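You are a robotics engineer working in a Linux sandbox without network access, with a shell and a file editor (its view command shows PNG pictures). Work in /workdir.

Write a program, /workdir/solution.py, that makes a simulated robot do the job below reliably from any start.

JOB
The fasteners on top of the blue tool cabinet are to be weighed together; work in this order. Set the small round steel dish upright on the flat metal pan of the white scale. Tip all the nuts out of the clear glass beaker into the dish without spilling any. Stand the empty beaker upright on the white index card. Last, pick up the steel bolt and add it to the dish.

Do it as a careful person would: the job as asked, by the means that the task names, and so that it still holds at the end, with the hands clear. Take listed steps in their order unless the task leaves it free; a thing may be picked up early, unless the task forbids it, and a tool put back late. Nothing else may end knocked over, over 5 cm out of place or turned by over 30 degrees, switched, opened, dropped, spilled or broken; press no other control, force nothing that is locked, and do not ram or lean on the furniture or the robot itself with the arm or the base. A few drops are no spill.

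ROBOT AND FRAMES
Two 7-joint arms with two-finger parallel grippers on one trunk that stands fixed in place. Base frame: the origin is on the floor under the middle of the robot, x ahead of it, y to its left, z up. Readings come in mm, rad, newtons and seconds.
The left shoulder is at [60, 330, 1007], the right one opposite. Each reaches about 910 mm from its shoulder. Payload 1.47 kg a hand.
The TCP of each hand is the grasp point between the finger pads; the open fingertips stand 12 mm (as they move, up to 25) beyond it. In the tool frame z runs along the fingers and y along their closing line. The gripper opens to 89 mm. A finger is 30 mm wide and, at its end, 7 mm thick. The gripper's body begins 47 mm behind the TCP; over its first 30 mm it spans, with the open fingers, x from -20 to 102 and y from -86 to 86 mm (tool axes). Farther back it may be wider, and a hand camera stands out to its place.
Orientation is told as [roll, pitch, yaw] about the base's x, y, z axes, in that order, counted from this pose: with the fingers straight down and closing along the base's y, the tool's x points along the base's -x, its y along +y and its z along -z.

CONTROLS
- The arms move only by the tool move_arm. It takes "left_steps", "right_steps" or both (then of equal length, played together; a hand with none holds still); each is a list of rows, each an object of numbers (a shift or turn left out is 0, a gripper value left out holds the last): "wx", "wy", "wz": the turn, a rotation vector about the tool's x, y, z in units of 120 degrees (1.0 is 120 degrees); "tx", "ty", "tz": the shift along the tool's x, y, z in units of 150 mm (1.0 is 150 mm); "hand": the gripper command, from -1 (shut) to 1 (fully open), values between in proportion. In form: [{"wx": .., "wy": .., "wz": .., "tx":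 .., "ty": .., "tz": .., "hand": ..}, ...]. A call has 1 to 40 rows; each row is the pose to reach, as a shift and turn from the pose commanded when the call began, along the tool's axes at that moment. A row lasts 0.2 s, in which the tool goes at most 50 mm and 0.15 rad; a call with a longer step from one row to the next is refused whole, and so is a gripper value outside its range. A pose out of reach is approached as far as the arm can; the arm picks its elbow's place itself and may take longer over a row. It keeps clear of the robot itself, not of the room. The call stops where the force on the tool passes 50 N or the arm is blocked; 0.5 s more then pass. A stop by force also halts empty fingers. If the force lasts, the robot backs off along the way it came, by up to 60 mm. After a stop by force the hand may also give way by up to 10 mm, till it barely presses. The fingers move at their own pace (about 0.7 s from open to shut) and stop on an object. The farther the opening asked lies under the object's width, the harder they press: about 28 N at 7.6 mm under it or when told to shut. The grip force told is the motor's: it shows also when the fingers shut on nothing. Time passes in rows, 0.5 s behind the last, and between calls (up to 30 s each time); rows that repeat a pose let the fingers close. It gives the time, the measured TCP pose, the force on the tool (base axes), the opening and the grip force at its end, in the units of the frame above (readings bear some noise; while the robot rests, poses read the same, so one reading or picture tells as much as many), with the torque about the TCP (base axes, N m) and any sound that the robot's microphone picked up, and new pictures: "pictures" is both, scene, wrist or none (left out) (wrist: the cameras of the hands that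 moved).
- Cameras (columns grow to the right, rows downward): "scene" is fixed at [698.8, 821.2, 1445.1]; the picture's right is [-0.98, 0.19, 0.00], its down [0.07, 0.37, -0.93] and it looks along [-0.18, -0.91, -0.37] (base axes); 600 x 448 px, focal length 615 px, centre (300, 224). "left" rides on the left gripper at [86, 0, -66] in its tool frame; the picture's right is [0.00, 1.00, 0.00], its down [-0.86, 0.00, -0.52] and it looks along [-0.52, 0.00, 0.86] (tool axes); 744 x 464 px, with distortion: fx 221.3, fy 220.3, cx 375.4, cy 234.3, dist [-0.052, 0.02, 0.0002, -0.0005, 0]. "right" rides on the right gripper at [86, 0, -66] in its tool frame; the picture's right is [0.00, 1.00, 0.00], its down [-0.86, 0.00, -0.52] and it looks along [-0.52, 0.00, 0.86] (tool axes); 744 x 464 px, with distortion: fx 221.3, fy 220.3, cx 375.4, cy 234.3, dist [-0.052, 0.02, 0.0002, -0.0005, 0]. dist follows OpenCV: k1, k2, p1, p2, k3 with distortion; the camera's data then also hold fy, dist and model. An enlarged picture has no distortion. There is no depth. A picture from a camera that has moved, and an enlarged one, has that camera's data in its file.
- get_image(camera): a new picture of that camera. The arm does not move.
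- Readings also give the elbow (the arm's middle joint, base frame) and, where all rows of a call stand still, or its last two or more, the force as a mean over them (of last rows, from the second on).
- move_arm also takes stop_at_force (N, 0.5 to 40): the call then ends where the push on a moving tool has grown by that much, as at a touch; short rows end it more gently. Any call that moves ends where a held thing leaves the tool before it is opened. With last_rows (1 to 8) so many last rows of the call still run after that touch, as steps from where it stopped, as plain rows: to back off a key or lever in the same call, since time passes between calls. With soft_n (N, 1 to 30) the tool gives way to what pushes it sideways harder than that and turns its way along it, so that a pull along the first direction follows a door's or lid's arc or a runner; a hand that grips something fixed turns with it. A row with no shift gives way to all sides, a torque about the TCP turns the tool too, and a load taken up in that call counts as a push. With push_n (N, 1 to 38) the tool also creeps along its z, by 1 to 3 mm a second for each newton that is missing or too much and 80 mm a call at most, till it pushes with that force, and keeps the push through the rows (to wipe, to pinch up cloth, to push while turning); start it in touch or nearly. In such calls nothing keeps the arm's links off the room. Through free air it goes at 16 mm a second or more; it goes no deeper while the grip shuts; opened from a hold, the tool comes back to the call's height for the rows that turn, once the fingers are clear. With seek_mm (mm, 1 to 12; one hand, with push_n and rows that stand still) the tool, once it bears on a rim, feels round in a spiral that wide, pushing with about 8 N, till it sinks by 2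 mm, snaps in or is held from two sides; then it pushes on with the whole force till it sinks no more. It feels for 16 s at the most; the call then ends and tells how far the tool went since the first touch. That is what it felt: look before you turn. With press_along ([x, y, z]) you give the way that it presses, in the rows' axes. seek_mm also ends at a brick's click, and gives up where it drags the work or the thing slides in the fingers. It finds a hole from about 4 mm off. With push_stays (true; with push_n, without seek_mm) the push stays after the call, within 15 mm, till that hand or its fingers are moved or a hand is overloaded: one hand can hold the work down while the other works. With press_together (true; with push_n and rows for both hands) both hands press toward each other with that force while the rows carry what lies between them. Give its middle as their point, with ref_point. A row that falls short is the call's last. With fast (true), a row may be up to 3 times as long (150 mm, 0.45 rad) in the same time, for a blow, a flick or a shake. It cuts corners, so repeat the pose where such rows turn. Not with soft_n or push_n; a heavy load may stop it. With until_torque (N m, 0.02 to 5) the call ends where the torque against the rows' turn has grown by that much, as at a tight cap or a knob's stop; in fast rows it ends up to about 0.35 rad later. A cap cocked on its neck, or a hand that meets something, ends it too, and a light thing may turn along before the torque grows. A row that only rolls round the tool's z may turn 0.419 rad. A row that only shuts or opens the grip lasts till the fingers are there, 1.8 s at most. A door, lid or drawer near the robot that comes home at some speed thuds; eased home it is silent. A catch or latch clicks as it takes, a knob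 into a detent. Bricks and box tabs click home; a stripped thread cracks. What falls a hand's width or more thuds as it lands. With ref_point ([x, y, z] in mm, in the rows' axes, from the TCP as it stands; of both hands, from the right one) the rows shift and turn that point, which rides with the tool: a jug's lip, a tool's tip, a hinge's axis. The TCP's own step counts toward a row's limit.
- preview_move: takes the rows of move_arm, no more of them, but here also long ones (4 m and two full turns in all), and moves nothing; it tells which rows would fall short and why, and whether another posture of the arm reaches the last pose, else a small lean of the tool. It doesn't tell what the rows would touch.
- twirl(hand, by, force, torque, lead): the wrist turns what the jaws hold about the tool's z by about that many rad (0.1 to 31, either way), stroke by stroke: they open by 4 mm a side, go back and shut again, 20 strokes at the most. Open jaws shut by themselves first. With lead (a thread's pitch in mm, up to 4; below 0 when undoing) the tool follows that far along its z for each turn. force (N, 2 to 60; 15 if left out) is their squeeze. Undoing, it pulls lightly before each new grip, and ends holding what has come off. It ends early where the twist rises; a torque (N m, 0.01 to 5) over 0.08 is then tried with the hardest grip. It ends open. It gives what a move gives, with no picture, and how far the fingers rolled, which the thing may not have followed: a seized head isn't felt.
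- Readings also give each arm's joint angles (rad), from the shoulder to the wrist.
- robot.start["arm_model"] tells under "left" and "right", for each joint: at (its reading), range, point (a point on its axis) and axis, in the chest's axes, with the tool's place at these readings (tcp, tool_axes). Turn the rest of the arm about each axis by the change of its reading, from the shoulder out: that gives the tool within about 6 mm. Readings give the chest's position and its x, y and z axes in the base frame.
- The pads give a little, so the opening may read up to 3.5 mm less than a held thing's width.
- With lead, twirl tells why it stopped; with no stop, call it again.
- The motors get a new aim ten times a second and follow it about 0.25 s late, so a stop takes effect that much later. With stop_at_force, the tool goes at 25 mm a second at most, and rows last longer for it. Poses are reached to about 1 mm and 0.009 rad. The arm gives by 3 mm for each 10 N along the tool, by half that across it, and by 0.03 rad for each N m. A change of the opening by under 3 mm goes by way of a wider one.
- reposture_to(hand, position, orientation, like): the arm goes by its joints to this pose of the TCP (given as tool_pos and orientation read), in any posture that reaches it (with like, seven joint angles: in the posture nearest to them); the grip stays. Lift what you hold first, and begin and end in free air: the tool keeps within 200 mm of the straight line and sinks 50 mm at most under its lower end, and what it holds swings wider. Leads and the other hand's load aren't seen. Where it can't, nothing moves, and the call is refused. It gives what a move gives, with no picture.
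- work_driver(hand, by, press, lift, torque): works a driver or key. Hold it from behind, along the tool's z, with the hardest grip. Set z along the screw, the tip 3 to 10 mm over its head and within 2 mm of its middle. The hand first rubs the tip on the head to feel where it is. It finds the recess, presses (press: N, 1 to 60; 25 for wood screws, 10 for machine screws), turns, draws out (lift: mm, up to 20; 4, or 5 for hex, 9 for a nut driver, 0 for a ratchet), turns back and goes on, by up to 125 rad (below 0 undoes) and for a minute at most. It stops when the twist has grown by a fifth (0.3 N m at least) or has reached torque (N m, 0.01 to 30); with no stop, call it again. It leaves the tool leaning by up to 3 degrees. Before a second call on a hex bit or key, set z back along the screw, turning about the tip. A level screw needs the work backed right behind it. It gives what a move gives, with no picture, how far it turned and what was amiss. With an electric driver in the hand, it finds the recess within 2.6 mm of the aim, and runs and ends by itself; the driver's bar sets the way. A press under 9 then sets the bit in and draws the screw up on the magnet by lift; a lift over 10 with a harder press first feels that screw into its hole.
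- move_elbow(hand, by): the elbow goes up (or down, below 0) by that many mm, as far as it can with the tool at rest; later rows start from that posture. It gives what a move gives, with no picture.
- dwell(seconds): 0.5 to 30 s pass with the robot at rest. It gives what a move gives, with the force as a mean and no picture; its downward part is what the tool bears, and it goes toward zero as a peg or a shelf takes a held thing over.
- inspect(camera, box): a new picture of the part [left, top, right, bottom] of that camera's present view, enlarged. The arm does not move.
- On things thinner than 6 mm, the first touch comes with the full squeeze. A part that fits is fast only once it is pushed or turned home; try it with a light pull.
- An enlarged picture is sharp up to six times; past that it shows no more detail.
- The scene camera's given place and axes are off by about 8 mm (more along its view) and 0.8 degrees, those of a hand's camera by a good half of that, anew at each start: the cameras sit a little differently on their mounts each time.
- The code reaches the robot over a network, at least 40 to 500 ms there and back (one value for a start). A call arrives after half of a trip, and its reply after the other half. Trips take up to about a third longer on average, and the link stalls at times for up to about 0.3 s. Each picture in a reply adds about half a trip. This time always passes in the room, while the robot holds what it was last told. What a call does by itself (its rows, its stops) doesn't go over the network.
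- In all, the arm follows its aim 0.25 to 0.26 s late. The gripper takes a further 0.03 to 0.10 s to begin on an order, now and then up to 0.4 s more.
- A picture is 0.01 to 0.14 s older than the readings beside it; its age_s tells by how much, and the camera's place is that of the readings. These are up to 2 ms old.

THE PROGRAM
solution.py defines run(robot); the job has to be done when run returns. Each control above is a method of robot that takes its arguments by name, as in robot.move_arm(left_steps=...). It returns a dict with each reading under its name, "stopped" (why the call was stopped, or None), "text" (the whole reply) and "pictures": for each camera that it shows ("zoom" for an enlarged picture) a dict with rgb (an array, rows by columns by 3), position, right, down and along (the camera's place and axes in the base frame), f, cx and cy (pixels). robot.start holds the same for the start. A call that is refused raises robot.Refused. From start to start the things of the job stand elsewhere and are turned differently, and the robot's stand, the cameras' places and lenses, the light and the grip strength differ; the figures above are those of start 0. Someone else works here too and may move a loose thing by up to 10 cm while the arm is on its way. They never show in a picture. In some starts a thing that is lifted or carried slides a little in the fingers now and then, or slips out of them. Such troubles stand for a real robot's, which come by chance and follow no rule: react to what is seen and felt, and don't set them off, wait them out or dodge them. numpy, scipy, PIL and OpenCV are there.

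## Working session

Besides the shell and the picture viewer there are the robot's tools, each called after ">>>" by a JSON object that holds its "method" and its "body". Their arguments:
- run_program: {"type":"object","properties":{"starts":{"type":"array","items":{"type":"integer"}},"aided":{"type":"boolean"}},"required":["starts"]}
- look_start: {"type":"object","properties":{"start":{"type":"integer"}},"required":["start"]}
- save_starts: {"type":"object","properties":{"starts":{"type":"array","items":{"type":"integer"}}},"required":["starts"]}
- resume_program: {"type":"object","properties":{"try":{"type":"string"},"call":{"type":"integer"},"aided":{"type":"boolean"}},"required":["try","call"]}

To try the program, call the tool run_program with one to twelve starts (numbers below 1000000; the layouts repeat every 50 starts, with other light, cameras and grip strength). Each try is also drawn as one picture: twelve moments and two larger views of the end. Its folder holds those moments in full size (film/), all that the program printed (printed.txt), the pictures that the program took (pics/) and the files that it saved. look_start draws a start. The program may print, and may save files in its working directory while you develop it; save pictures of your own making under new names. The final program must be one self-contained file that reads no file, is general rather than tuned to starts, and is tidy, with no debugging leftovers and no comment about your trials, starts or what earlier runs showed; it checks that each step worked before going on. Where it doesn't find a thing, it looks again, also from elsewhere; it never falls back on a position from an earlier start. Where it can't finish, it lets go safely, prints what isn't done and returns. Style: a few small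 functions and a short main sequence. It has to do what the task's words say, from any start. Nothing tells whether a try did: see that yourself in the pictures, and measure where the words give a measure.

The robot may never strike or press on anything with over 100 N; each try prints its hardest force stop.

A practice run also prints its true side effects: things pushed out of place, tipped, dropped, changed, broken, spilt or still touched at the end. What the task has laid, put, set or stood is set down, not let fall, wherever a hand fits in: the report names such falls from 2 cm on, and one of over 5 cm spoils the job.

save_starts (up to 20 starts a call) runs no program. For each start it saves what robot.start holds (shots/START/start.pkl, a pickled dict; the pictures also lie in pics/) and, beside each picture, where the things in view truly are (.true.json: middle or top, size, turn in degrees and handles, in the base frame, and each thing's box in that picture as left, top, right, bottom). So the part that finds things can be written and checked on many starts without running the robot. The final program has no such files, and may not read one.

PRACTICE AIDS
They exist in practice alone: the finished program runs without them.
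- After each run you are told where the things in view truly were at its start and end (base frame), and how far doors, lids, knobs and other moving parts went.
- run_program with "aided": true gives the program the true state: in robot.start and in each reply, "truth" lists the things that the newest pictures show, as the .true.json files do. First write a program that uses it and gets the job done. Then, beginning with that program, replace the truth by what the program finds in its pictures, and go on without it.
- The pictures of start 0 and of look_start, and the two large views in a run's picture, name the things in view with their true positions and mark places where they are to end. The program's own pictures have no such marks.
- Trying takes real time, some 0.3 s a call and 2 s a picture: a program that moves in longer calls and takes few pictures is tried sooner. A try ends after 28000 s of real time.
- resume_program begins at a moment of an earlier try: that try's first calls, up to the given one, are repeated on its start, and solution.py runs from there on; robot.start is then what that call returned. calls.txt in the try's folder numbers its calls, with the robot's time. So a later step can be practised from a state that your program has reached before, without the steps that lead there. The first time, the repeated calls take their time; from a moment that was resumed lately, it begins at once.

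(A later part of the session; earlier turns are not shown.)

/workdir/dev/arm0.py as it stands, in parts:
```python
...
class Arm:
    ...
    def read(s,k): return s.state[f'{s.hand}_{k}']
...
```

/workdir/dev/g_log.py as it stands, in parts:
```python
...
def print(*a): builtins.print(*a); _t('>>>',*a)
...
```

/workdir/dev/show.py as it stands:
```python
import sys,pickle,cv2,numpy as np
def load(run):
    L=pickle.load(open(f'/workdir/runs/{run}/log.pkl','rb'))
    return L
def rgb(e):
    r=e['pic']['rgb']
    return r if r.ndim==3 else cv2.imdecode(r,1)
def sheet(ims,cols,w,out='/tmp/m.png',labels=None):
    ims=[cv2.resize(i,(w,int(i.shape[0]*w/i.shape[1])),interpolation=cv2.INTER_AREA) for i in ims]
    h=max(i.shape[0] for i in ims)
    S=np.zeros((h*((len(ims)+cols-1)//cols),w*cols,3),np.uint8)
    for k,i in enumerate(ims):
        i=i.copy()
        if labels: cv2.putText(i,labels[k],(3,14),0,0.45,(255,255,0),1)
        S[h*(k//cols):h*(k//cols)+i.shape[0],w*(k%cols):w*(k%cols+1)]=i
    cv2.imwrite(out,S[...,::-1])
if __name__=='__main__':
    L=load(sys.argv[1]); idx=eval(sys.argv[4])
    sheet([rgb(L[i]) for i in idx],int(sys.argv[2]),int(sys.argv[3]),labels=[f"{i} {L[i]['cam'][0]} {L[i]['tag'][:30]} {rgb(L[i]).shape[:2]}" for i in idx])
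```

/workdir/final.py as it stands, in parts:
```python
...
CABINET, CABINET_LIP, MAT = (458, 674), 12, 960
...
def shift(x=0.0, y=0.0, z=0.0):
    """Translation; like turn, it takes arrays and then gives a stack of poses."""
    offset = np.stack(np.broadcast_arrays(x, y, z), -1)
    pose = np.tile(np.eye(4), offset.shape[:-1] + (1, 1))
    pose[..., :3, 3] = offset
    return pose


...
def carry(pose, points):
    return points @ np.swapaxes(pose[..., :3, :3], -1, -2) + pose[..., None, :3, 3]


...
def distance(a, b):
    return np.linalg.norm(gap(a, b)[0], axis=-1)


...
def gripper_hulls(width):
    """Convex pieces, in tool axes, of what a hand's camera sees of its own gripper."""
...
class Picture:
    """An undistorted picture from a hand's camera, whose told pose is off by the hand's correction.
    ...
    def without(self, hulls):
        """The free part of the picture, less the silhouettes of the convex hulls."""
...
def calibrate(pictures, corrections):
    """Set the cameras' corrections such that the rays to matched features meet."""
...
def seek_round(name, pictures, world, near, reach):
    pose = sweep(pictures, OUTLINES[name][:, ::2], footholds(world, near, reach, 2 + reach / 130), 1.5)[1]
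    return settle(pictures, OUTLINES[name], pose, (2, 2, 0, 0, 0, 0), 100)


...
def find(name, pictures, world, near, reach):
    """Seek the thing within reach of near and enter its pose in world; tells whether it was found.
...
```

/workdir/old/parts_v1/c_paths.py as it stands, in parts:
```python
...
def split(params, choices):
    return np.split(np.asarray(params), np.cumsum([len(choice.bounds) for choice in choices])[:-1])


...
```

View /workdir/runs/036_start356/film.png

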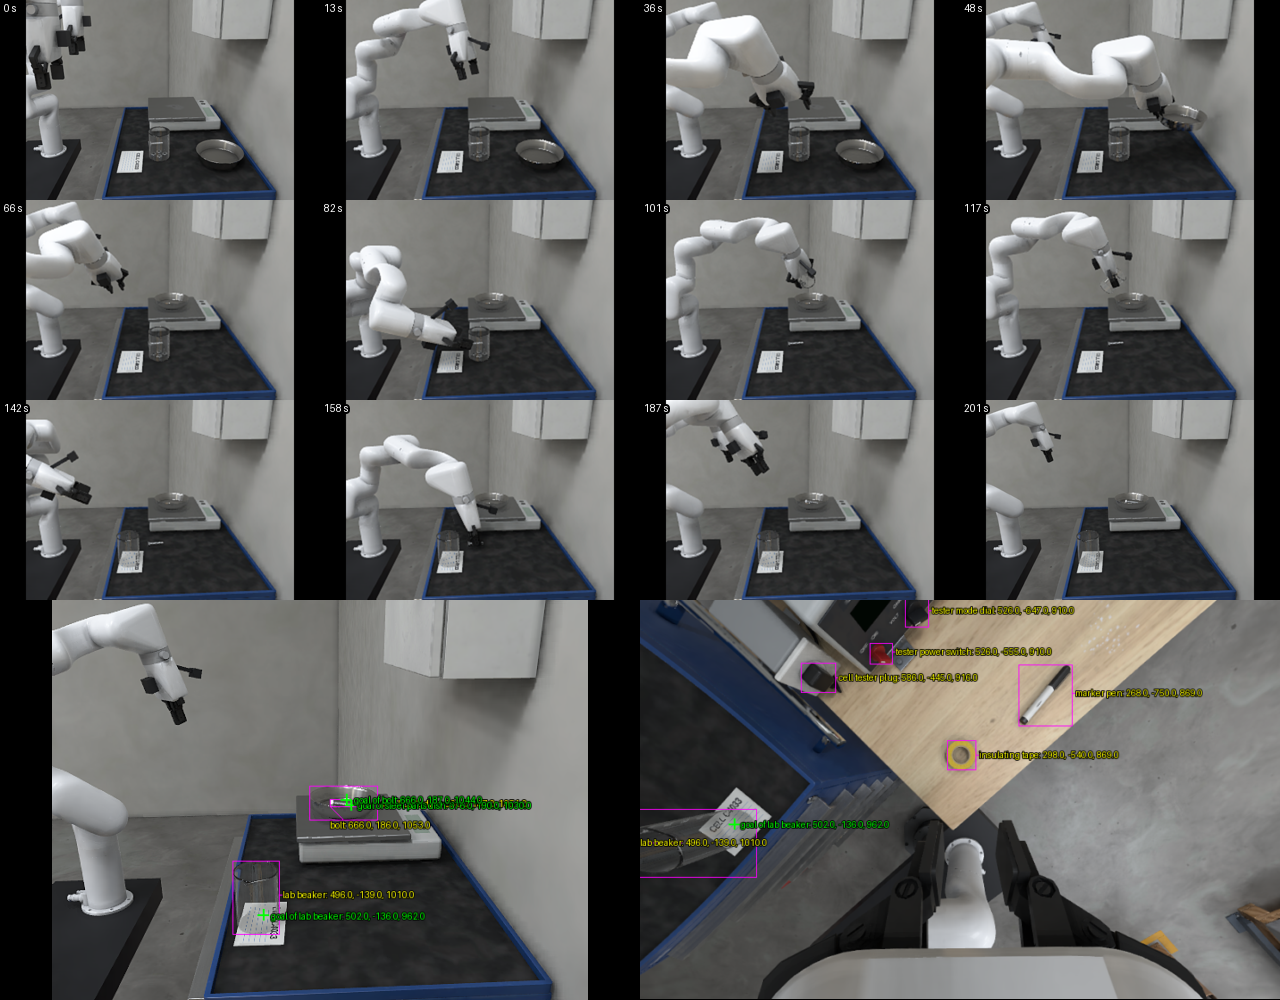

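>>> {"method": "run_program", "body": {"starts": [362,363,364,365,366,367,368,369,370,371,372,373]}}

```text
start 362: the program ran to its end; ended at 219 s after 120 calls; force stops 0; side effects: none; picture: runs/037_start362/film.png
truly, at the start (base frame, mm): steel parts dish middle [764.0, -130.0, 981.0], turned 53.0 degrees; bench scale pan top [645.0, 190.0, 1030.0], turned -90.0 degrees; lab beaker middle [565.0, -112.0, 1007.0], turned 90.0 degrees; card top [558.0, -234.0, 962.0], turned -35.0 degrees; bolt middle [490.0, 12.0, 969.0], turned 107.0 degrees; nut dish top [764.0, -130.0, 974.0], turned 53.0 degrees; index card middle [558.0, -234.0, 961.0], turned 149.0 degrees
truly, at the end (base frame, mm): steel parts dish middle [624.0, 170.0, 1051.0], turned 73.0 degrees; bench scale pan top [645.0, 190.0, 1030.0], turned -90.0 degrees; lab beaker middle [555.0, -235.0, 1010.0], turned 88.0 degrees; nut middle [612.0, 155.0, 1048.0], turned -53.0 degrees; nut middle [616.0, 120.0, 1048.0], turned 142.0 degrees; nut middle [634.0, 121.0, 1048.0], turned 93.0 degrees; nut middle [625.0, 135.0, 1048.0], turned -36.0 degrees; card top [558.0, -234.0, 962.0], turned -35.0 degrees; bolt middle [626.0, 169.0, 1057.0], turned 82.0 degrees; nut dish top [624.0, 170.0, 1044.0], turned 73.0 degrees; insulating tape middle [298.0, -540.0, 869.0], turned -90.0 degrees; tester power switch middle [526.0, -555.0, 910.0], turned to -30.0 degrees (shut -30.0, open 30.0); marker pen middle [268.0, -750.0, 869.0], turned -82.0 degrees; tester mode dial middle [526.0, -647.0, 910.0], turned to -66.0 degrees (shut -66.0, open 66.0); cell tester plug middle [586.0, -445.0, 916.0], turned -90.0 degrees
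truly, parts that move: tester power switch turns from -30 (shut) to 30 (open) degrees: -30 at the start, -30 to -30 on the way, -30 at the end; tester mode dial turns from -66 (shut) to 66 (open) degrees: -66 at the start, -66 to -66 on the way, -66 at the end; scale power key slides from 0 (shut) to 2 (open) mm: -0 at the start, -0 to -0 on the way, -0 at the end; scale tare key slides from 0 (shut) to 2 (open) mm: -0 at the start, -0 to -0 on the way, -0 at the end; top tool cabinet drawer slides from 0 (shut) to 375 (open) mm: 0 at the start, 0 to 0 on the way, 0 at the end; first aid cabinet door turns from 0 (shut) to 105 (open) degrees: 0 at the start, 0 to 0 on the way, 0 at the end; second tool cabinet drawer slides from 0 (shut) to 375 (open) mm: 0 at the start, 0 to 0 on the way, 0 at the end; third tool cabinet drawer slides from 0 (shut) to 375 (open) mm: 0 at the start, 0 to 0 on the way, 0 at the end

start 363: the program ran to its end; ended at 242 s after 120 calls; force stops 0; side effects: none; picture: runs/037_start363/film.png
truly, at the start (base frame, mm): steel parts dish middle [729.0, -273.0, 981.0], turned 7.0 degrees; bench scale pan top [659.0, 140.0, 1030.0], turned -90.0 degrees; lab beaker middle [579.0, -162.0, 1007.0], turned 90.0 degrees; card top [564.0, -284.0, 962.0], turned -15.0 degrees; bolt middle [481.0, 85.0, 969.0], turned -32.0 degrees; nut dish top [729.0, -273.0, 974.0], turned 7.0 degrees; index card middle [564.0, -284.0, 961.0], turned 169.0 degrees; bench scale middle [691.0, 140.0, 995.0], turned 90.0 degrees
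truly, at the end (base frame, mm): steel parts dish middle [650.0, 136.0, 1051.0], turned 46.0 degrees; bench scale pan top [659.0, 140.0, 1030.0], turned -90.0 degrees; lab beaker middle [562.0, -283.0, 1010.0], turned 57.0 degrees; nut middle [609.0, 120.0, 1052.0], turned -171.0 degrees; nut middle [628.0, 115.0, 1048.0], turned -68.0 degrees; nut middle [615.0, 100.0, 1048.0], turned 47.0 degrees; nut middle [649.0, 104.0, 1048.0], turned -27.0 degrees; card top [564.0, -284.0, 962.0], turned -15.0 degrees; bolt middle [654.0, 136.0, 1053.0], turned -21.0 degrees; nut dish top [650.0, 136.0, 1044.0], turned 46.0 degrees; insulating tape middle [298.0, -590.0, 869.0], turned -90.0 degrees; tester power switch middle [526.0, -605.0, 910.0], turned to -30.0 degrees (shut -30.0, open 30.0); cell tester plug middle [586.0, -495.0, 916.0], turned -90.0 degrees; tester mode dial middle [527.0, -697.0, 910.0], turned to -66.0 degrees (shut -66.0, open 66.0); marker pen middle [268.0, -800.0, 869.0], turned -82.0 degrees
truly, parts that move: tester power switch turns from -30 (shut) to 30 (open) degrees: -30 at the start, -30 to -30 on the way, -30 at the end; tester mode dial turns from -66 (shut) to 66 (open) degrees: -66 at the start, -66 to -66 on the way, -66 at the end; scale power key slides from 0 (shut) to 2 (open) mm: -0 at the start, -0 to -0 on the way, -0 at the end; scale tare key slides from 0 (shut) to 2 (open) mm: -0 at the start, -0 to -0 on the way, -0 at the end; top tool cabinet drawer slides from 0 (shut) to 375 (open) mm: 0 at the start, 0 to 0 on the way, 0 at the end; first aid cabinet door turns from 0 (shut) to 105 (open) degrees: 0 at the start, 0 to 0 on the way, 0 at the end; second tool cabinet drawer slides from 0 (shut) to 375 (open) mm: 0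 at the start, 0 to 0 on the way, 0 at the end; third tool cabinet drawer slides from 0 (shut) to 375 (open) mm: 0 at the start, 0 to 0 on the way, 0 at the end

start 364: the program ran to its end; ended at 326 s after 188 calls; force stops 0; side effects: none; picture: runs/037_start364/film.png
truly, at the start (base frame, mm): steel parts dish middle [797.0, -70.0, 981.0], turned 90.0 degrees; bench scale pan top [697.0, 190.0, 1030.0], turned -90.0 degrees; lab beaker middle [617.0, -112.0, 1007.0], turned 90.0 degrees; card top [722.0, -228.0, 962.0], turned -105.0 degrees; bolt middle [540.0, 210.0, 969.0], turned 110.0 degrees; nut dish top [797.0, -70.0, 974.0], turned 90.0 degrees
truly, at the end (base frame, mm): steel parts dish middle [695.0, 187.0, 1051.0], turned 87.0 degrees; bench scale pan top [697.0, 190.0, 1030.0], turned -90.0 degrees; lab beaker middle [715.0, -226.0, 1010.0], turned 26.0 degrees; nut middle [693.0, 139.0, 1052.0], turned 151.0 degrees; nut middle [682.0, 163.0, 1048.0], turned -70.0 degrees; nut middle [685.0, 131.0, 1052.0], turned -18.0 degrees; nut middle [671.0, 142.0, 1052.0], turned -120.0 degrees; card top [722.0, -228.0, 962.0], turned -105.0 degrees; bolt middle [693.0, 190.0, 1057.0], turned 60.0 degrees; nut dish top [695.0, 187.0, 1044.0], turned 87.0 degrees; insulating tape middle [298.0, -540.0, 869.0], turned -90.0 degrees; tester power switch middle [526.0, -555.0, 910.0], turned to -30.0 degrees (shut -30.0, open 30.0); marker pen middle [268.0, -750.0, 869.0], turned -82.0 degrees; tester mode dial middle [526.0, -647.0, 910.0], turned to -66.0 degrees (shut -66.0, open 66.0); cell tester plug middle [586.0, -445.0, 916.0], turned -90.0 degrees
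truly, parts that move: tester power switch turns from -30 (shut) to 30 (open) degrees: -30 at the start, -30 to -30 on the way, -30 at the end; tester mode dial turns from -66 (shut) to 66 (open) degrees: -66 at the start, -66 to -66 on the way, -66 at the end; scale power key slides from 0 (shut) to 2 (open) mm: -0 at the start, -0 to -0 on the way, -0 at the end; top tool cabinet drawer slides from 0 (shut) to 375 (open) mm: 0 at the start, 0 to 0 on the way, 0 at the end; scale tare key slides from 0 (shut) to 2 (open) mm: -0 at the start, -0 to -0 on the way, -0 at the end; first aid cabinet door turns from 0 (shut) to 105 (open) degrees: 0 at the start, 0 to 0 on the way, 0 at the end; second tool cabinet drawer slides from 0 (shut) to 375 (open) mm: 0 at the start, 0 to 0 on the way, 0 at the end; third tool cabinet drawer slides from 0 (shut) to 375 (open) mm: 0 at the start, 0 to 0 on the way, 0 at the end
Looking again: the beaker is not between the fingers
Looking again: add_bolt has not had its effect
Giving up: the bolt was not found
Not done: add bolt

start 365: the program ran to its end; ended at 211 s after 120 calls; force stops 0; side effects: none; picture: runs/037_start365/film.png
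truly, at the start (base frame, mm): steel parts dish middle [762.0, -160.0, 981.0], turned 179.0 degrees; bench scale pan top [674.0, 190.0, 1030.0], turned -90.0 degrees; lab beaker middle [594.0, -112.0, 1007.0], turned 90.0 degrees; card top [583.0, -217.0, 962.0], turned -168.0 degrees; bolt middle [493.0, 87.0, 969.0], turned -46.0 degrees; nut dish top [762.0, -160.0, 974.0], turned 179.0 degrees; index card middle [583.0, -217.0, 961.0], turned 16.0 degrees
truly, at the end (base frame, mm): steel parts dish middle [660.0, 177.0, 1051.0], turned -152.0 degrees; bench scale pan top [674.0, 190.0, 1030.0], turned -90.0 degrees; lab beaker middle [579.0, -217.0, 1010.0], turned 64.0 degrees; nut middle [611.0, 163.0, 1052.0], turned 156.0 degrees; nut middle [676.0, 125.0, 1052.0], turned -66.0 degrees; nut middle [653.0, 125.0, 1048.0], turned -81.0 degrees; nut middle [650.0, 137.0, 1053.0], turned 15.0 degrees; card top [583.0, -217.0, 962.0], turned -168.0 degrees; bolt middle [662.0, 175.0, 1053.0], turned -14.0 degrees; nut dish top [660.0, 177.0, 1044.0], turned -152.0 degrees; insulating tape middle [298.0, -540.0, 869.0], turned -90.0 degrees; tester power switch middle [526.0, -555.0, 910.0], turned to -30.0 degrees (shut -30.0, open 30.0); marker pen middle [268.0, -750.0, 869.0], turned -82.0 degrees; tester mode dial middle [527.0, -647.0, 910.0], turned to -66.0 degrees (shut -66.0, open 66.0); cell tester plug middle [586.0, -445.0, 916.0], turned -90.0 degrees
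truly, parts that move: tester power switch turns from -30 (shut) to 30 (open) degrees: -30 at the start, -30 to -30 on the way, -30 at the end; tester mode dial turns from -66 (shut) to 66 (open) degrees: -66 at the start, -66 to -66 on the way, -66 at the end; scale power key slides from 0 (shut) to 2 (open) mm: -0 at the start, -0 to -0 on the way, -0 at the end; scale tare key slides from 0 (shut) to 2 (open) mm: -0 at the start, -0 to -0 on the way, -0 at the end; top tool cabinet drawer slides from 0 (shut) to 375 (open) mm: 0 at the start, 0 to 0 on the way, 0 at the end; first aid cabinet door turns from 0 (shut) to 105 (open) degrees: 0 at the start, 0 to 0 on the way, 0 at the end; second tool cabinet drawer slides from 0 (shut) to 375 (open) mm: 0 at the start, 0 to 0 on the way, 0 at the end; third tool cabinet drawer slides from 0 (shut) to 375 (open) mm: 0 at the start, 0 to 0 on the way, 0 at the end

start 366: the program ran to its end; ended at 250 s after 120 calls; force stops 0; side effects: none; picture: runs/037_start366/film.png
truly, at the start (base frame, mm): steel parts dish middle [820.0, -45.0, 981.0], turned -5.0 degrees; bench scale pan top [682.0, 240.0, 1030.0], turned -90.0 degrees; lab beaker middle [602.0, -62.0, 1007.0], turned 90.0 degrees; card top [614.0, -198.0, 962.0], turned 86.0 degrees; bolt middle [511.0, -111.0, 969.0], turned 1.0 degrees; nut dish top [820.0, -45.0, 974.0], turned -5.0 degrees
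truly, at the end (base frame, mm): steel parts dish middle [664.0, 231.0, 1051.0], turned 1.0 degrees; bench scale pan top [682.0, 240.0, 1030.0], turned -90.0 degrees; lab beaker middle [612.0, -200.0, 1010.0], turned 65.0 degrees; nut middle [657.0, 190.0, 1052.0], turned 40.0 degrees; nut middle [665.0, 179.0, 1048.0], turned 50.0 degrees; nut middle [638.0, 185.0, 1048.0], turned -84.0 degrees; nut middle [638.0, 209.0, 1048.0], turned 153.0 degrees; card top [614.0, -198.0, 962.0], turned 86.0 degrees; bolt middle [668.0, 228.0, 1051.0], turned 62.0 degrees; nut dish top [664.0, 231.0, 1044.0], turned 1.0 degrees; insulating tape middle [298.0, -490.0, 869.0], turned -90.0 degrees; marker pen middle [268.0, -700.0, 869.0], turned -82.0 degrees; tester power switch middle [526.0, -505.0, 910.0], turned to -30.0 degrees (shut -30.0, open 30.0); tester mode dial middle [526.0, -597.0, 910.0], turned to -66.0 degrees (shut -66.0, open 66.0); tester start button middle [531.0, -675.0, 910.0], slid to -0.0 (shut 0.0, open 4.0)
truly, parts that move: tester power switch turns from -30 (shut) to 30 (open) degrees: -30 at the start, -30 to -30 on the way, -30 at the end; tester mode dial turns from -66 (shut) to 66 (open) degrees: -66 at the start, -66 to -66 on the way, -66 at the end; tester start button slides from 0 (shut) to 4 (open) mm: -0 at the start, -0 to -0 on the way, -0 at the end; scale power key slides from 0 (shut) to 2 (open) mm: -0 at the start, -0 to -0 on the way, -0 at the end; top tool cabinet drawer slides from 0 (shut) to 375 (open) mm: 0 at the start, 0 to 0 on the way, 0 at the end; scale tare key slides from 0 (shut) to 2 (open) mm: -0 at the start, -0 to -0 on the way, -0 at the end; first aid cabinet door turns from 0 (shut) to 105 (open) degrees: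 0 at the start, 0 to 0 on the way, 0 at the end; second tool cabinet drawer slides from 0 (shut) to 375 (open) mm: 0 at the start, 0 to 0 on the way, 0 at the end

start 367: the program ran to its end; ended at 236 s after 121 calls; force stops 0; side effects: none; picture: runs/037_start367/film.png
truly, at the start (base frame, mm): steel parts dish middle [777.0, -198.0, 981.0], turned 7.0 degrees; bench scale pan top [608.0, 169.0, 1030.0], turned -90.0 degrees; lab beaker middle [528.0, -115.0, 1007.0], turned 90.0 degrees; card top [501.0, -268.0, 962.0], turned 84.0 degrees; bolt middle [580.0, -14.0, 969.0], turned -21.0 degrees; nut dish top [777.0, -198.0, 974.0], turned 7.0 degrees; index card middle [501.0, -268.0, 961.0], turned -92.0 degrees; bench scale middle [640.0, 169.0, 995.0], turned 90.0 degrees
truly, at the end (base frame, mm): steel parts dish middle [599.0, 167.0, 1051.0], turned 48.0 degrees; bench scale pan top [608.0, 169.0, 1030.0], turned -90.0 degrees; lab beaker middle [501.0, -269.0, 1010.0], turned 86.0 degrees; nut middle [597.0, 132.0, 1052.0], turned 82.0 degrees; nut middle [568.0, 138.0, 1048.0], turned 52.0 degrees; nut middle [593.0, 115.0, 1048.0], turned -64.0 degrees; nut middle [605.0, 148.0, 1048.0], turned -27.0 degrees; card top [501.0, -268.0, 962.0], turned 84.0 degrees; bolt middle [594.0, 163.0, 1057.0], turned -32.0 degrees; nut dish top [599.0, 167.0, 1044.0], turned 48.0 degrees; insulating tape middle [298.0, -590.0, 869.0], turned -90.0 degrees; tester power switch middle [526.0, -605.0, 910.0], turned to -30.0 degrees (shut -30.0, open 30.0); index card middle [501.0, -268.0, 961.0], turned -92.0 degrees; cell tester plug middle [586.0, -495.0, 916.0], turned -90.0 degrees; tester mode dial middle [527.0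, -697.0, 910.0], turned to -66.0 degrees (shut -66.0, open 66.0); marker pen middle [268.0, -800.0, 869.0], turned -82.0 degrees
truly, parts that move: tester power switch turns from -30 (shut) to 30 (open) degrees: -30 at the start, -30 to -30 on the way, -30 at the end; tester mode dial turns from -66 (shut) to 66 (open) degrees: -66 at the start, -66 to -66 on the way, -66 at the end; scale power key slides from 0 (shut) to 2 (open) mm: -0 at the start, -0 to -0 on the way, -0 at the end; scale tare key slides from 0 (shut) to 2 (open) mm: -0 at the start, -0 to -0 on the way, -0 at the end; top tool cabinet drawer slides from 0 (shut) to 375 (open) mm: 0 at the start, 0 to 0 on the way, 0 at the end; first aid cabinet door turns from 0 (shut) to 105 (open) degrees: 0 at the start, 0 to 0 on the way, 0 at the end; second tool cabinet drawer slides from 0 (shut) to 375 (open) mm: 0 at the start, 0 to 0 on the way, 0 at the end; third tool cabinet drawer slides from 0 (shut) to 375 (open) mm: 0 at the start, 0 to 0 on the way, 0 at the end

start 368: the program ran to its end; ended at 409 s after 213 calls; force stops 0; side effects: none; picture: runs/037_start368/film.png
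truly, at the start (base frame, mm): steel parts dish middle [727.0, -158.0, 981.0], turned -178.0 degrees; bench scale pan top [565.0, 190.0, 1030.0], turned -90.0 degrees; lab beaker middle [485.0, -112.0, 1007.0], turned 90.0 degrees; card top [532.0, -243.0, 962.0], turned -31.0 degrees; bolt middle [620.0, 6.0, 969.0], turned -91.0 degrees; nut dish top [727.0, -158.0, 974.0], turned -178.0 degrees; index card middle [532.0, -243.0, 961.0], turned 153.0 degrees; bench scale middle [597.0, 190.0, 995.0], turned 90.0 degrees
truly, at the end (base frame, mm): steel parts dish middle [560.0, 187.0, 1051.0], turned 178.0 degrees; bench scale pan top [565.0, 190.0, 1030.0], turned -90.0 degrees; lab beaker middle [525.0, -241.0, 1010.0], turned 44.0 degrees; nut middle [548.0, 164.0, 1052.0], turned 8.0 degrees; nut middle [537.0, 158.0, 1052.0], turned -63.0 degrees; nut middle [556.0, 148.0, 1048.0], turned -85.0 degrees; nut middle [549.0, 132.0, 1053.0], turned -143.0 degrees; card top [532.0, -243.0, 962.0], turned -31.0 degrees; bolt middle [565.0, 182.0, 1050.0], turned -65.0 degrees; nut dish top [560.0, 187.0, 1044.0], turned 178.0 degrees; insulating tape middle [298.0, -540.0, 869.0], turned -90.0 degrees; tester power switch middle [526.0, -555.0, 910.0], turned to -30.0 degrees (shut -30.0, open 30.0); marker pen middle [268.0, -750.0, 869.0], turned -82.0 degrees; tester mode dial middle [527.0, -647.0, 910.0], turned to -66.0 degrees (shut -66.0, open 66.0); cell tester plug middle [586.0, -445.0, 916.0], turned -90.0 degrees
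truly, parts that move: tester power switch turns from -30 (shut) to 30 (open) degrees: -30 at the start, -30 to -30 on the way, -30 at the end; tester mode dial turns from -66 (shut) to 66 (open) degrees: -66 at the start, -66 to -66 on the way, -66 at the end; scale power key slides from 0 (shut) to 2 (open) mm: -0 at the start, -0 to -0 on the way, -0 at the end; scale tare key slides from 0 (shut) to 2 (open) mm: -0 at the start, -0 to -0 on the way, -0 at the end; top tool cabinet drawer slides from 0 (shut) to 375 (open) mm: 0 at the start, 0 to 0 on the way, 0 at the end; first aid cabinet door turns from 0 (shut) to 105 (open) degrees: 0 at the start, 0 to 0 on the way, 0 at the end; second tool cabinet drawer slides from 0 (shut) to 375 (open) mm: 0 at the start, 0 to 0 on the way, 0 at the end; third tool cabinet drawer slides from 0 (shut) to 375 (open) mm: 0 at the start, 0 to 0 on the way, 0 at the end
Looking again: the dish is not between the fingers
Looking again: stopped in row 1 (right hand): the held thing left the tool; the commanded pose is now the measured one
Looking again: the dish is not between the fingers
Looking again: the bolt is not between the fingers

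start 369: the program ran to its end; ended at 329 s after 175 calls; force stops 0; side effects: none; picture: runs/037_start369/film.png
truly, at the start (base frame, mm): steel parts dish middle [756.0, -146.0, 981.0], turned 91.0 degrees; bench scale pan top [633.0, 190.0, 1030.0], turned -90.0 degrees; lab beaker middle [553.0, -112.0, 1007.0], turned 90.0 degrees; card top [441.0, -157.0, 962.0], turned 85.0 degrees; bolt middle [586.0, -16.0, 969.0], turned -146.0 degrees; nut dish top [756.0, -146.0, 974.0], turned 91.0 degrees; index card middle [441.0, -157.0, 961.0], turned -91.0 degrees
truly, at the end (base frame, mm): steel parts dish middle [632.0, 188.0, 1051.0], turned 92.0 degrees; bench scale pan top [633.0, 190.0, 1030.0], turned -90.0 degrees; lab beaker middle [442.0, -159.0, 1010.0], turned 89.0 degrees; nut middle [627.0, 154.0, 1052.0], turned -27.0 degrees; nut middle [615.0, 141.0, 1048.0], turned 4.0 degrees; nut middle [646.0, 180.0, 1048.0], turned -85.0 degrees; nut middle [626.0, 190.0, 1048.0], turned -28.0 degrees; card top [441.0, -157.0, 962.0], turned 85.0 degrees; bolt middle [634.0, 190.0, 1059.0], turned -151.0 degrees; nut dish top [632.0, 188.0, 1044.0], turned 92.0 degrees; insulating tape middle [248.0, -540.0, 869.0], turned -90.0 degrees; tester power switch middle [476.0, -555.0, 910.0], turned to -30.0 degrees (shut -30.0, open 30.0); tester mode dial middle [477.0, -647.0, 910.0], turned to -66.0 degrees (shut -66.0, open 66.0); cell tester plug middle [536.0, -445.0, 916.0], turned -90.0 degrees; marker pen middle [218.0, -750.0, 869.0], turned -82.0 degrees; tester start button middle [481.0, -725.0, 910.0], slid to -0.0 (shut 0.0, open 4.0)
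truly, parts that move: tester power switch turns from -30 (shut) to 30 (open) degrees: -30 at the start, -30 to -30 on the way, -30 at the end; tester mode dial turns from -66 (shut) to 66 (open) degrees: -66 at the start, -66 to -66 on the way, -66 at the end; tester start button slides from 0 (shut) to 4 (open) mm: -0 at the start, -0 to -0 on the way, -0 at the end; scale power key slides from 0 (shut) to 2 (open) mm: -0 at the start, -0 to -0 on the way, -0 at the end; scale tare key slides from 0 (shut) to 2 (open) mm: -0 at the start, -0 to -0 on the way, -0 at the end; top tool cabinet drawer slides from 0 (shut) to 375 (open) mm: 0 at the start, 0 to 0 on the way, 0 at the end; first aid cabinet door turns from 0 (shut) to 105 (open) degrees: 0 at the start, 0 to 0 on the way, 0 at the end; second tool cabinet drawer slides from 0 (shut) to 375 (open) mm: 0 at the start, 0 to 0 on the way, 0 at the end
Looking again: the dish is no longer where it was
Looking again: the bolt is not between the fingers
Looking again: stopped in row 3 (left hand): the held thing left the tool; the commanded pose is now the measured one

start 370: the program ran to its end; ended at 224 s after 122 calls; force stops 0; side effects: none; picture: runs/037_start370/film.png
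truly, at the start (base frame, mm): steel parts dish middle [806.0, -96.0, 981.0], turned 38.0 degrees; bench scale pan top [643.0, 190.0, 1030.0], turned -90.0 degrees; lab beaker middle [563.0, -112.0, 1007.0], turned 90.0 degrees; card top [614.0, -251.0, 962.0], turned -17.0 degrees; bolt middle [649.0, -24.0, 969.0], turned 26.0 degrees; nut dish top [806.0, -96.0, 974.0], turned 38.0 degrees
truly, at the end (base frame, mm): steel parts dish middle [630.0, 186.0, 1051.0], turned 75.0 degrees; bench scale pan top [643.0, 190.0, 1030.0], turned -90.0 degrees; lab beaker middle [610.0, -252.0, 1010.0], turned 59.0 degrees; nut middle [627.0, 144.0, 1048.0], turned -27.0 degrees; nut middle [596.0, 159.0, 1048.0], turned -24.0 degrees; nut middle [603.0, 143.0, 1048.0], turned -12.0 degrees; nut middle [614.0, 157.0, 1052.0], turned -14.0 degrees; card top [614.0, -251.0, 962.0], turned -17.0 degrees; bolt middle [631.0, 189.0, 1052.0], turned 40.0 degrees; nut dish top [630.0, 186.0, 1044.0], turned 75.0 degrees; insulating tape middle [298.0, -540.0, 869.0], turned -90.0 degrees; tester power switch middle [526.0, -555.0, 910.0], turned to -30.0 degrees (shut -30.0, open 30.0); marker pen middle [268.0, -750.0, 869.0], turned -82.0 degrees; tester mode dial middle [527.0, -647.0, 910.0], turned to -66.0 degrees (shut -66.0, open 66.0); cell tester plug middle [586.0, -445.0, 916.0], turned -90.0 degrees
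truly, parts that move: tester power switch turns from -30 (shut) to 30 (open) degrees: -30 at the start, -30 to -30 on the way, -30 at the end; tester mode dial turns from -66 (shut) to 66 (open) degrees: -66 at the start, -66 to -66 on the way, -66 at the end; scale power key slides from 0 (shut) to 2 (open) mm: -0 at the start, -0 to -0 on the way, -0 at the end; scale tare key slides from 0 (shut) to 2 (open) mm: -0 at the start, -0 to -0 on the way, -0 at the end; top tool cabinet drawer slides from 0 (shut) to 375 (open) mm: 0 at the start, 0 to 0 on the way, 0 at the end; first aid cabinet door turns from 0 (shut) to 105 (open) degrees: 0 at the start, 0 to 0 on the way, 0 at the end; second tool cabinet drawer slides from 0 (shut) to 375 (open) mm: 0 at the start, 0 to 0 on the way, 0 at the end; third tool cabinet drawer slides from 0 (shut) to 375 (open) mm: 0 at the start, 0 to 0 on the way, 0 at the end

start 371: the program ran to its end; ended at 217 s after 122 calls; force stops 0; side effects: none; picture: runs/037_start371/film.png
truly, at the start (base frame, mm): steel parts dish middle [787.0, -163.0, 981.0], turned 43.0 degrees; bench scale pan top [713.0, 190.0, 1031.0], turned -90.0 degrees; lab beaker middle [633.0, -112.0, 1007.0], turned 90.0 degrees; card top [518.0, -76.0, 962.0], turned 163.0 degrees; bolt middle [617.0, -245.0, 969.0], turned 22.0 degrees; nut dish top [787.0, -163.0, 974.0], turned 43.0 degrees; index card middle [518.0, -76.0, 961.0], turned -13.0 degrees
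truly, at the end (base frame, mm): steel parts dish middle [709.0, 185.0, 1052.0], turned 63.0 degrees; bench scale pan top [713.0, 190.0, 1031.0], turned -90.0 degrees; lab beaker middle [516.0, -79.0, 1010.0], turned 91.0 degrees; nut middle [687.0, 138.0, 1049.0], turned 31.0 degrees; nut middle [706.0, 133.0, 1049.0], turned -21.0 degrees; nut middle [703.0, 150.0, 1053.0], turned -22.0 degrees; card top [518.0, -76.0, 962.0], turned 163.0 degrees; bolt middle [711.0, 185.0, 1053.0], turned 37.0 degrees; nut dish top [709.0, 185.0, 1045.0], turned 63.0 degrees; insulating tape middle [298.0, -540.0, 869.0], turned -90.0 degrees; tester power switch middle [526.0, -555.0, 910.0], turned to -30.0 degrees (shut -30.0, open 30.0); marker pen middle [268.0, -750.0, 869.0], turned -82.0 degrees; tester mode dial middle [527.0, -647.0, 910.0], turned to -66.0 degrees (shut -66.0, open 66.0); cell tester plug middle [586.0, -445.0, 916.0], turned -90.0 degrees
truly, parts that move: tester power switch turns from -30 (shut) to 30 (open) degrees: -30 at the start, -30 to -30 on the way, -30 at the end; tester mode dial turns from -66 (shut) to 66 (open) degrees: -66 at the start, -66 to -66 on the way, -66 at the end; top tool cabinet drawer slides from 0 (shut) to 375 (open) mm: 0 at the start, 0 to 0 on the way, 0 at the end; scale power key slides from 0 (shut) to 2 (open) mm: -0 at the start, -0 to -0 on the way, -0 at the end; scale tare key slides from 0 (shut) to 2 (open) mm: -0 at the start, -0 to -0 on the way, -0 at the end; first aid cabinet door turns from 0 (shut) to 105 (open) degrees: 0 at the start, 0 to 0 on the way, 0 at the end; second tool cabinet drawer slides from 0 (shut) to 375 (open) mm: 0 at the start, 0 to 0 on the way, 0 at the end; third tool cabinet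 drawer slides from 0 (shut) to 375 (open) mm: 0 at the start, 0 to 0 on the way, 0 at the end

start 372: the program ran to its end; ended at 283 s after 146 calls; force stops 0; side effects: none; picture: runs/037_start372/film.png
truly, at the start (base frame, mm): steel parts dish middle [811.0, -88.0, 981.0], turned 12.0 degrees; bench scale pan top [579.0, 190.0, 1030.0], turned -90.0 degrees; lab beaker middle [499.0, -112.0, 1007.0], turned 90.0 degrees; card top [663.0, -234.0, 962.0], turned -12.0 degrees; bolt middle [539.0, 5.0, 969.0], turned -156.0 degrees; nut dish top [811.0, -88.0, 974.0], turned 12.0 degrees; bench scale middle [611.0, 190.0, 995.0], turned 90.0 degrees
truly, at the end (base frame, mm): steel parts dish middle [573.0, 187.0, 1051.0], turned 55.0 degrees; bench scale pan top [579.0, 190.0, 1030.0], turned -90.0 degrees; lab beaker middle [663.0, -235.0, 1010.0], turned 57.0 degrees; nut middle [552.0, 217.0, 1052.0], turned -65.0 degrees; nut middle [531.0, 196.0, 1048.0], turned 177.0 degrees; nut middle [530.0, 218.0, 1048.0], turned -66.0 degrees; nut middle [541.0, 205.0, 1053.0], turned 141.0 degrees; card top [663.0, -234.0, 962.0], turned -12.0 degrees; bolt middle [576.0, 192.0, 1053.0], turned -128.0 degrees; nut dish top [573.0, 187.0, 1044.0], turned 55.0 degrees; insulating tape middle [298.0, -540.0, 869.0], turned -90.0 degrees; tester power switch middle [526.0, -555.0, 910.0], turned to -30.0 degrees (shut -30.0, open 30.0); marker pen middle [268.0, -750.0, 869.0], turned -82.0 degrees; tester mode dial middle [526.0, -647.0, 910.0], turned to -66.0 degrees (shut -66.0, open 66.0); cell tester plug middle [586.0, -445.0, 916.0], turned -90.0 degrees
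truly, parts that move: tester power switch turns from -30 (shut) to 30 (open) degrees: -30 at the start, -30 to -30 on the way, -30 at the end; tester mode dial turns from -66 (shut) to 66 (open) degrees: -66 at the start, -66 to -66 on the way, -66 at the end; scale power key slides from 0 (shut) to 2 (open) mm: -0 at the start, -0 to -0 on the way, -0 at the end; scale tare key slides from 0 (shut) to 2 (open) mm: -0 at the start, -0 to -0 on the way, -0 at the end; top tool cabinet drawer slides from 0 (shut) to 375 (open) mm: 0 at the start, 0 to 0 on the way, 0 at the end; first aid cabinet door turns from 0 (shut) to 105 (open) degrees: 0 at the start, 0 to 0 on the way, 0 at the end; second tool cabinet drawer slides from 0 (shut) to 375 (open) mm: 0 at the start, 0 to 0 on the way, 0 at the end; third tool cabinet drawer slides from 0 (shut) to 375 (open) mm: 0 at the start, 0 to 0 on the way, 0 at the end
Looking again: the bolt is not to be seen where it should be

start 373: the program ran to its end; ended at 365 s after 185 calls; force stops 0; side effects: none; picture: runs/037_start373/film.png
truly, at the start (base frame, mm): steel parts dish middle [715.0, -66.0, 981.0], turned 72.0 degrees; bench scale pan top [639.0, 190.0, 1030.0], turned -90.0 degrees; lab beaker middle [559.0, -112.0, 1007.0], turned 90.0 degrees; card top [631.0, -227.0, 962.0], turned 157.0 degrees; bolt middle [496.0, -183.0, 969.0], turned 11.0 degrees; nut dish top [715.0, -66.0, 974.0], turned 72.0 degrees; index card middle [631.0, -227.0, 961.0], turned -19.0 degrees
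truly, at the end (base frame, mm): steel parts dish middle [635.0, 186.0, 1051.0], turned 77.0 degrees; bench scale pan top [639.0, 190.0, 1030.0], turned -90.0 degrees; lab beaker middle [631.0, -228.0, 1010.0], turned 77.0 degrees; nut middle [624.0, 134.0, 1052.0], turned -154.0 degrees; nut middle [617.0, 156.0, 1048.0], turned -46.0 degrees; nut middle [606.0, 142.0, 1048.0], turned -89.0 degrees; nut middle [613.0, 180.0, 1048.0], turned -84.0 degrees; card top [631.0, -227.0, 962.0], turned 157.0 degrees; bolt middle [637.0, 188.0, 1057.0], turned 34.0 degrees; nut dish top [635.0, 186.0, 1044.0], turned 77.0 degrees; insulating tape middle [298.0, -540.0, 869.0], turned -90.0 degrees; tester power switch middle [526.0, -555.0, 910.0], turned to -30.0 degrees (shut -30.0, open 30.0); marker pen middle [268.0, -750.0, 869.0], turned -82.0 degrees; tester mode dial middle [527.0, -647.0, 910.0], turned to -66.0 degrees (shut -66.0, open 66.0); cell tester plug middle [586.0, -445.0, 916.0], turned -90.0 degrees
truly, parts that move: tester power switch turns from -30 (shut) to 30 (open) degrees: -30 at the start, -30 to -30 on the way, -30 at the end; tester mode dial turns from -66 (shut) to 66 (open) degrees: -66 at the start, -66 to -66 on the way, -66 at the end; scale power key slides from 0 (shut) to 2 (open) mm: -0 at the start, -0 to -0 on the way, -0 at the end; scale tare key slides from 0 (shut) to 2 (open) mm: -0 at the start, -0 to -0 on the way, -0 at the end; top tool cabinet drawer slides from 0 (shut) to 375 (open) mm: 0 at the start, 0 to 0 on the way, 0 at the end; first aid cabinet door turns from 0 (shut) to 105 (open) degrees: 0 at the start, 0 to 0 on the way, 0 at the end; second tool cabinet drawer slides from 0 (shut) to 375 (open) mm: 0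 at the start, 0 to 0 on the way, 0 at the end; third tool cabinet drawer slides from 0 (shut) to 375 (open) mm: 0 at the start, 0 to 0 on the way, 0 at the end
Looking again: the beaker has slid too far down in the fingers
Looking again: the bolt is not to be seen where it should be
```

```bash
cd /workdir && cat dev/dishes.py; python3 dev/dishes.py 037_start371 709 185 037_start364 695 187
```

```text
"""python3 dev/dishes.py RUN x y [RUN x y ...] : the dish as the last hand pictures show it"""
import sys,glob,json,cv2,numpy as np
sys.path.insert(0,'/workdir/dev')
from show import sheet
ims=[];lab=[]
a=sys.argv[1:]
for run,x,y in zip(a[::3],a[1::3],a[2::3]):
    P=np.array([float(x),float(y),1050]); c=[]
    for f in sorted(glob.glob(f'/workdir/runs/{run}/pics/*_zoom.json'))[-9:]:
        d=json.load(open(f)); d=d.get('camera',d) if 'position' not in d else d
        v=P-d['position']; z=v@d['along']
        u=np.array([d['cx']+d['f']*(v@d['right'])/z,d['cy']+d['f']*(v@d['down'])/z]); r=int(d['f']*95/z)
        if z>0 and r<u[0]<744-r and r*.6<u[1]<330: c.append((-v[2]/np.linalg.norm(v)**2,f,u,r))
    for _,f,u,r in sorted(c,key=lambda t:-t[0])[:4]:
        ims.append(cv2.resize(cv2.getRectSubPix(cv2.imread(f[:-4]+'png')[...,::-1].copy(),(2*r,2*r),tuple(map(float,u))),(300,300),interpolation=cv2.INTER_CUBIC)); lab.append(run+' '+f[-13:-10])
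    while len(ims)%4: ims.append(np.zeros((300,300,3),np.uint8)); lab.append('')
sheet(ims,4,300,labels=lab)
```

View /tmp/m.png

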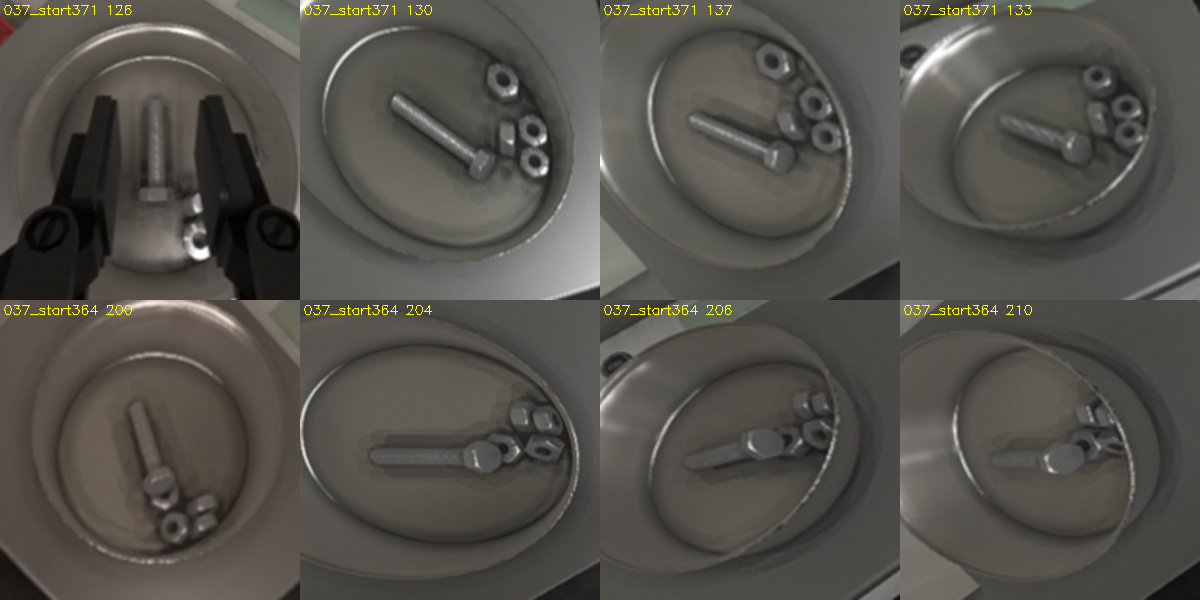

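```bash
cd /workdir && cat dev/v_indish2.py; cat runs/037_start364/pics/200_zoom.json | tr -d ' \n' | cut -c1-600; echo; ls runs/037_start364/pics | grep zoom.png | tr '\n' ' '; grep -n inspect runs/037_start364/calls.txt | wc -l
```

```text
import sys,pickle,glob
exec(open('/tmp/new.py').read())
sys.path.insert(0,'dev'); from show import rgb
def score(pics,dish,lim):
    poses = disc(39, 1.5, np.arange(0, 180, 6))
    fits = np.linalg.norm(carry(poses, np.outer((-24, 24), X)), axis=-1).max(1) < lim
    return sweep(pics, OUTLINES["bolt"], dish @ shift(z=DISH_FLOOR + 2) @ poses[fits], 1)[0]
for f in sorted(glob.glob('runs/01[4-6]*/log.pkl')+glob.glob('runs/02*/log.pkl'))[int(sys.argv[1])::2]:
    L=pickle.load(open(f,'rb')); out=[]
    for i,e in enumerate(L):
        for d in e.get('finds',[]):
            if d['name']=='dish' and d['ok'] and d['n']>=6 and i>20:
                corr={}
                for x in L[:i+12]:
                    for dd in x.get('finds',[]): corr[x['cam']]=dd['corr']
                ps=[Picture(dict(x['pic'],rgb=rgb(x)),corr.get(x['cam'],np.eye(4)),[carry(x['tool'],h) for h in gripper_hulls(x['w'])]) for x in L[i+1-d['n']:i+1]]
                t=e['truth'].get('bolt'); ind=t and np.hypot(*(d['pose'][:2,3]-t['centre'][:2]))<60
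                out.append(f"{'IN' if ind else 'out'} %.2f %.2f"%(score(ps,d['pose'],46),score(ps,d['pose'],54)))
    print(f.split('/')[1],out,flush=True)
{"position":[578.0,114.8,1323.5],"right":[0.7161,-0.6978,-0.0157],"down":[-0.6929,-0.7135,0.104],"along":[-0.0838,-0.0636,-0.9945],"f":211.9,"cx":373.7,"cy":233.3,"age_s":0.027}

001_zoom.png 002_zoom.png 006_zoom.png 008_zoom.png 010_zoom.png 013_zoom.png 017_zoom.png 019_zoom.png 021_zoom.png 024_zoom.png 028_zoom.png 031_zoom.png 033_zoom.png 036_zoom.png 040_zoom.png 043_zoom.png 050_zoom.png 057_zoom.png 060_zoom.png 062_zoom.png 065_zoom.png 069_zoom.png 073_zoom.png 075_zoom.png 078_zoom.png 080_zoom.png 084_zoom.png 086_zoom.png 088_zoom.png 091_zoom.png 096_zoom.png 099_zoom.png 101_zoom.png 104_zoom.png 108_zoom.png 110_zoom.png 112_zoom.png 115_zoom.png 122_zoom.png 125_zoom.png 127_zoom.png 129_zoom.png 137_zoom.png 142_zoom.png 144_zoom.png 146_zoom.png 154_zoom.png 161_zoom.png 164_zoom.png 166_zoom.png 168_zoom.png 171_zoom.png 174_zoom.png 176_zoom.png 178_zoom.png 180_zoom.png 184_zoom.png 186_zoom.png 188_zoom.png 190_zoom.png 194_zoom.png 196_zoom.png 198_zoom.png 200_zoom.png 204_zoom.png 206_zoom.png 208_zoom.png 210_zoom.png 214_zoom.png 216_zoom.png 218_zoom.png 220_zoom.png 72
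```

```bash
cd /workdir && cat > dev/v_indish3.py <<'E'
"""python3 dev/v_indish3.py part: cache the end pictures of final runs with the dish's pose"""
import sys,glob,json,pickle
exec(open('/workdir/final.py').read())
CAM=shift(86,0,-66); CAM[:3,:3]=np.transpose([[0,1,0],[-0.857,0,-0.515],[-0.515,0,0.857]])
def pic(f,corr,w):
    d=json.load(open(f)); d['rgb']=cv2.imread(f[:-4]+'png')[...,::-1].copy()
    p=Picture(d,corr,[]); tool=p.told@np.linalg.inv(CAM)
    p.free=p.without([carry(tool,h) for ww in w for h in gripper_hulls(ww)]); return p
if __name__=='__main__':
  out={}
  for r in sorted(sum((glob.glob(f'/workdir/runs/{k}_*') for k in ('022','025','028','036','037')),[]))[int(sys.argv[1])::2]:
    F=sorted(glob.glob(r+'/pics/*_zoom.json')); txt=open(r+'/printed.txt').read()
    if r.endswith('364'): F=F[:-16]
    elif 'Not done' in txt: continue
    corr=[np.eye(4),np.eye(4)]; S=[pic(f,corr[k>3],(28,89)) for k,f in enumerate(F[-8:])]
    calibrate(S,corr); w={}
    if not(find('cabinet',S,w,shift(500,0,MAT),400) and find('pan',S,w,w['cabinet'],330) and find('dish',S,w,w['pan'],60)): print(r,'no'); continue
    best=None
    for c in corr:
        p=pic(F[-9],c,(28,)); s,pose=seek_round('dish',[p],w,w['dish'],20)
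        if best is None or distance(pose,w['dish'])<best[0]: best=distance(pose,w['dish']),c,pose
    out[r.split('/')[-1]]=dict(F=F[-9:],corr=corr,dish=w['dish'],c1=best[1],dish1=best[2])
  pickle.dump(out,open(f'/tmp/indish{sys.argv[1]}.pkl','wb')); print(len(out))
E
export OMP_NUM_THREADS=1; (timeout 560 python3 dev/v_indish3.py 0 > /tmp/i0.txt 2>&1 &); timeout 560 python3 dev/v_indish3.py 1; sleep 15; cat /tmp/i0.txt
```

```text
<string>:603: RuntimeWarning: invalid value encountered in scalar divide
Traceback (most recent call last):
  File "/workdir/dev/v_indish3.py", line 17, in <module>
    if not(find('cabinet',S,w,shift(500,0,MAT),400) and find('pan',S,w,w['cabinet'],330) and find('dish',S,w,w['pan'],60)): print(r,'no'); continue
           ~~~~^^^^^^^^^^^^^^^^^^^^^^^^^^^^^^^^^^^^
  File "<string>", line 793, in find
  File "<string>", line 750, in seek_cabinet
  File "<string>", line 614, in settle
IndexError: invalid index to scalar variable.<string>:603: RuntimeWarning: invalid value encountered in scalar divide
Traceback (most recent call last):
  File "/workdir/dev/v_indish3.py", line 17, in <module>
    if not(find('cabinet',S,w,shift(500,0,MAT),400) and find('pan',S,w,w['cabinet'],330) and find('dish',S,w,w['pan'],60)): print(r,'no'); continue
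           ~~~~^^^^^^^^^^^^^^^^^^^^^^^^^^^^^^^^^^^^
  File "<string>", line 793, in find
  File "<string>", line 750, in seek_cabinet
  File "<string>", line 614, in settle
IndexError: invalid index to scalar variable.
```

```bash
cd /workdir && sed -i "s/    if r.endswith('364'): F=F\[:-16\]/    if len(F)<30: continue\n    if r.endswith('364'): F=F[:-16]/" dev/v_indish3.py; export OMP_NUM_THREADS=1; (timeout 560 python3 dev/v_indish3.py 0 > /tmp/i0.txt 2>&1 &); timeout 560 python3 dev/v_indish3.py 1; sleep 15; cat /tmp/i0.txt; df -h /workdir | tail -1
```

```text
12
12
/dev/vda        252G  4.3G   77G   6% /
```

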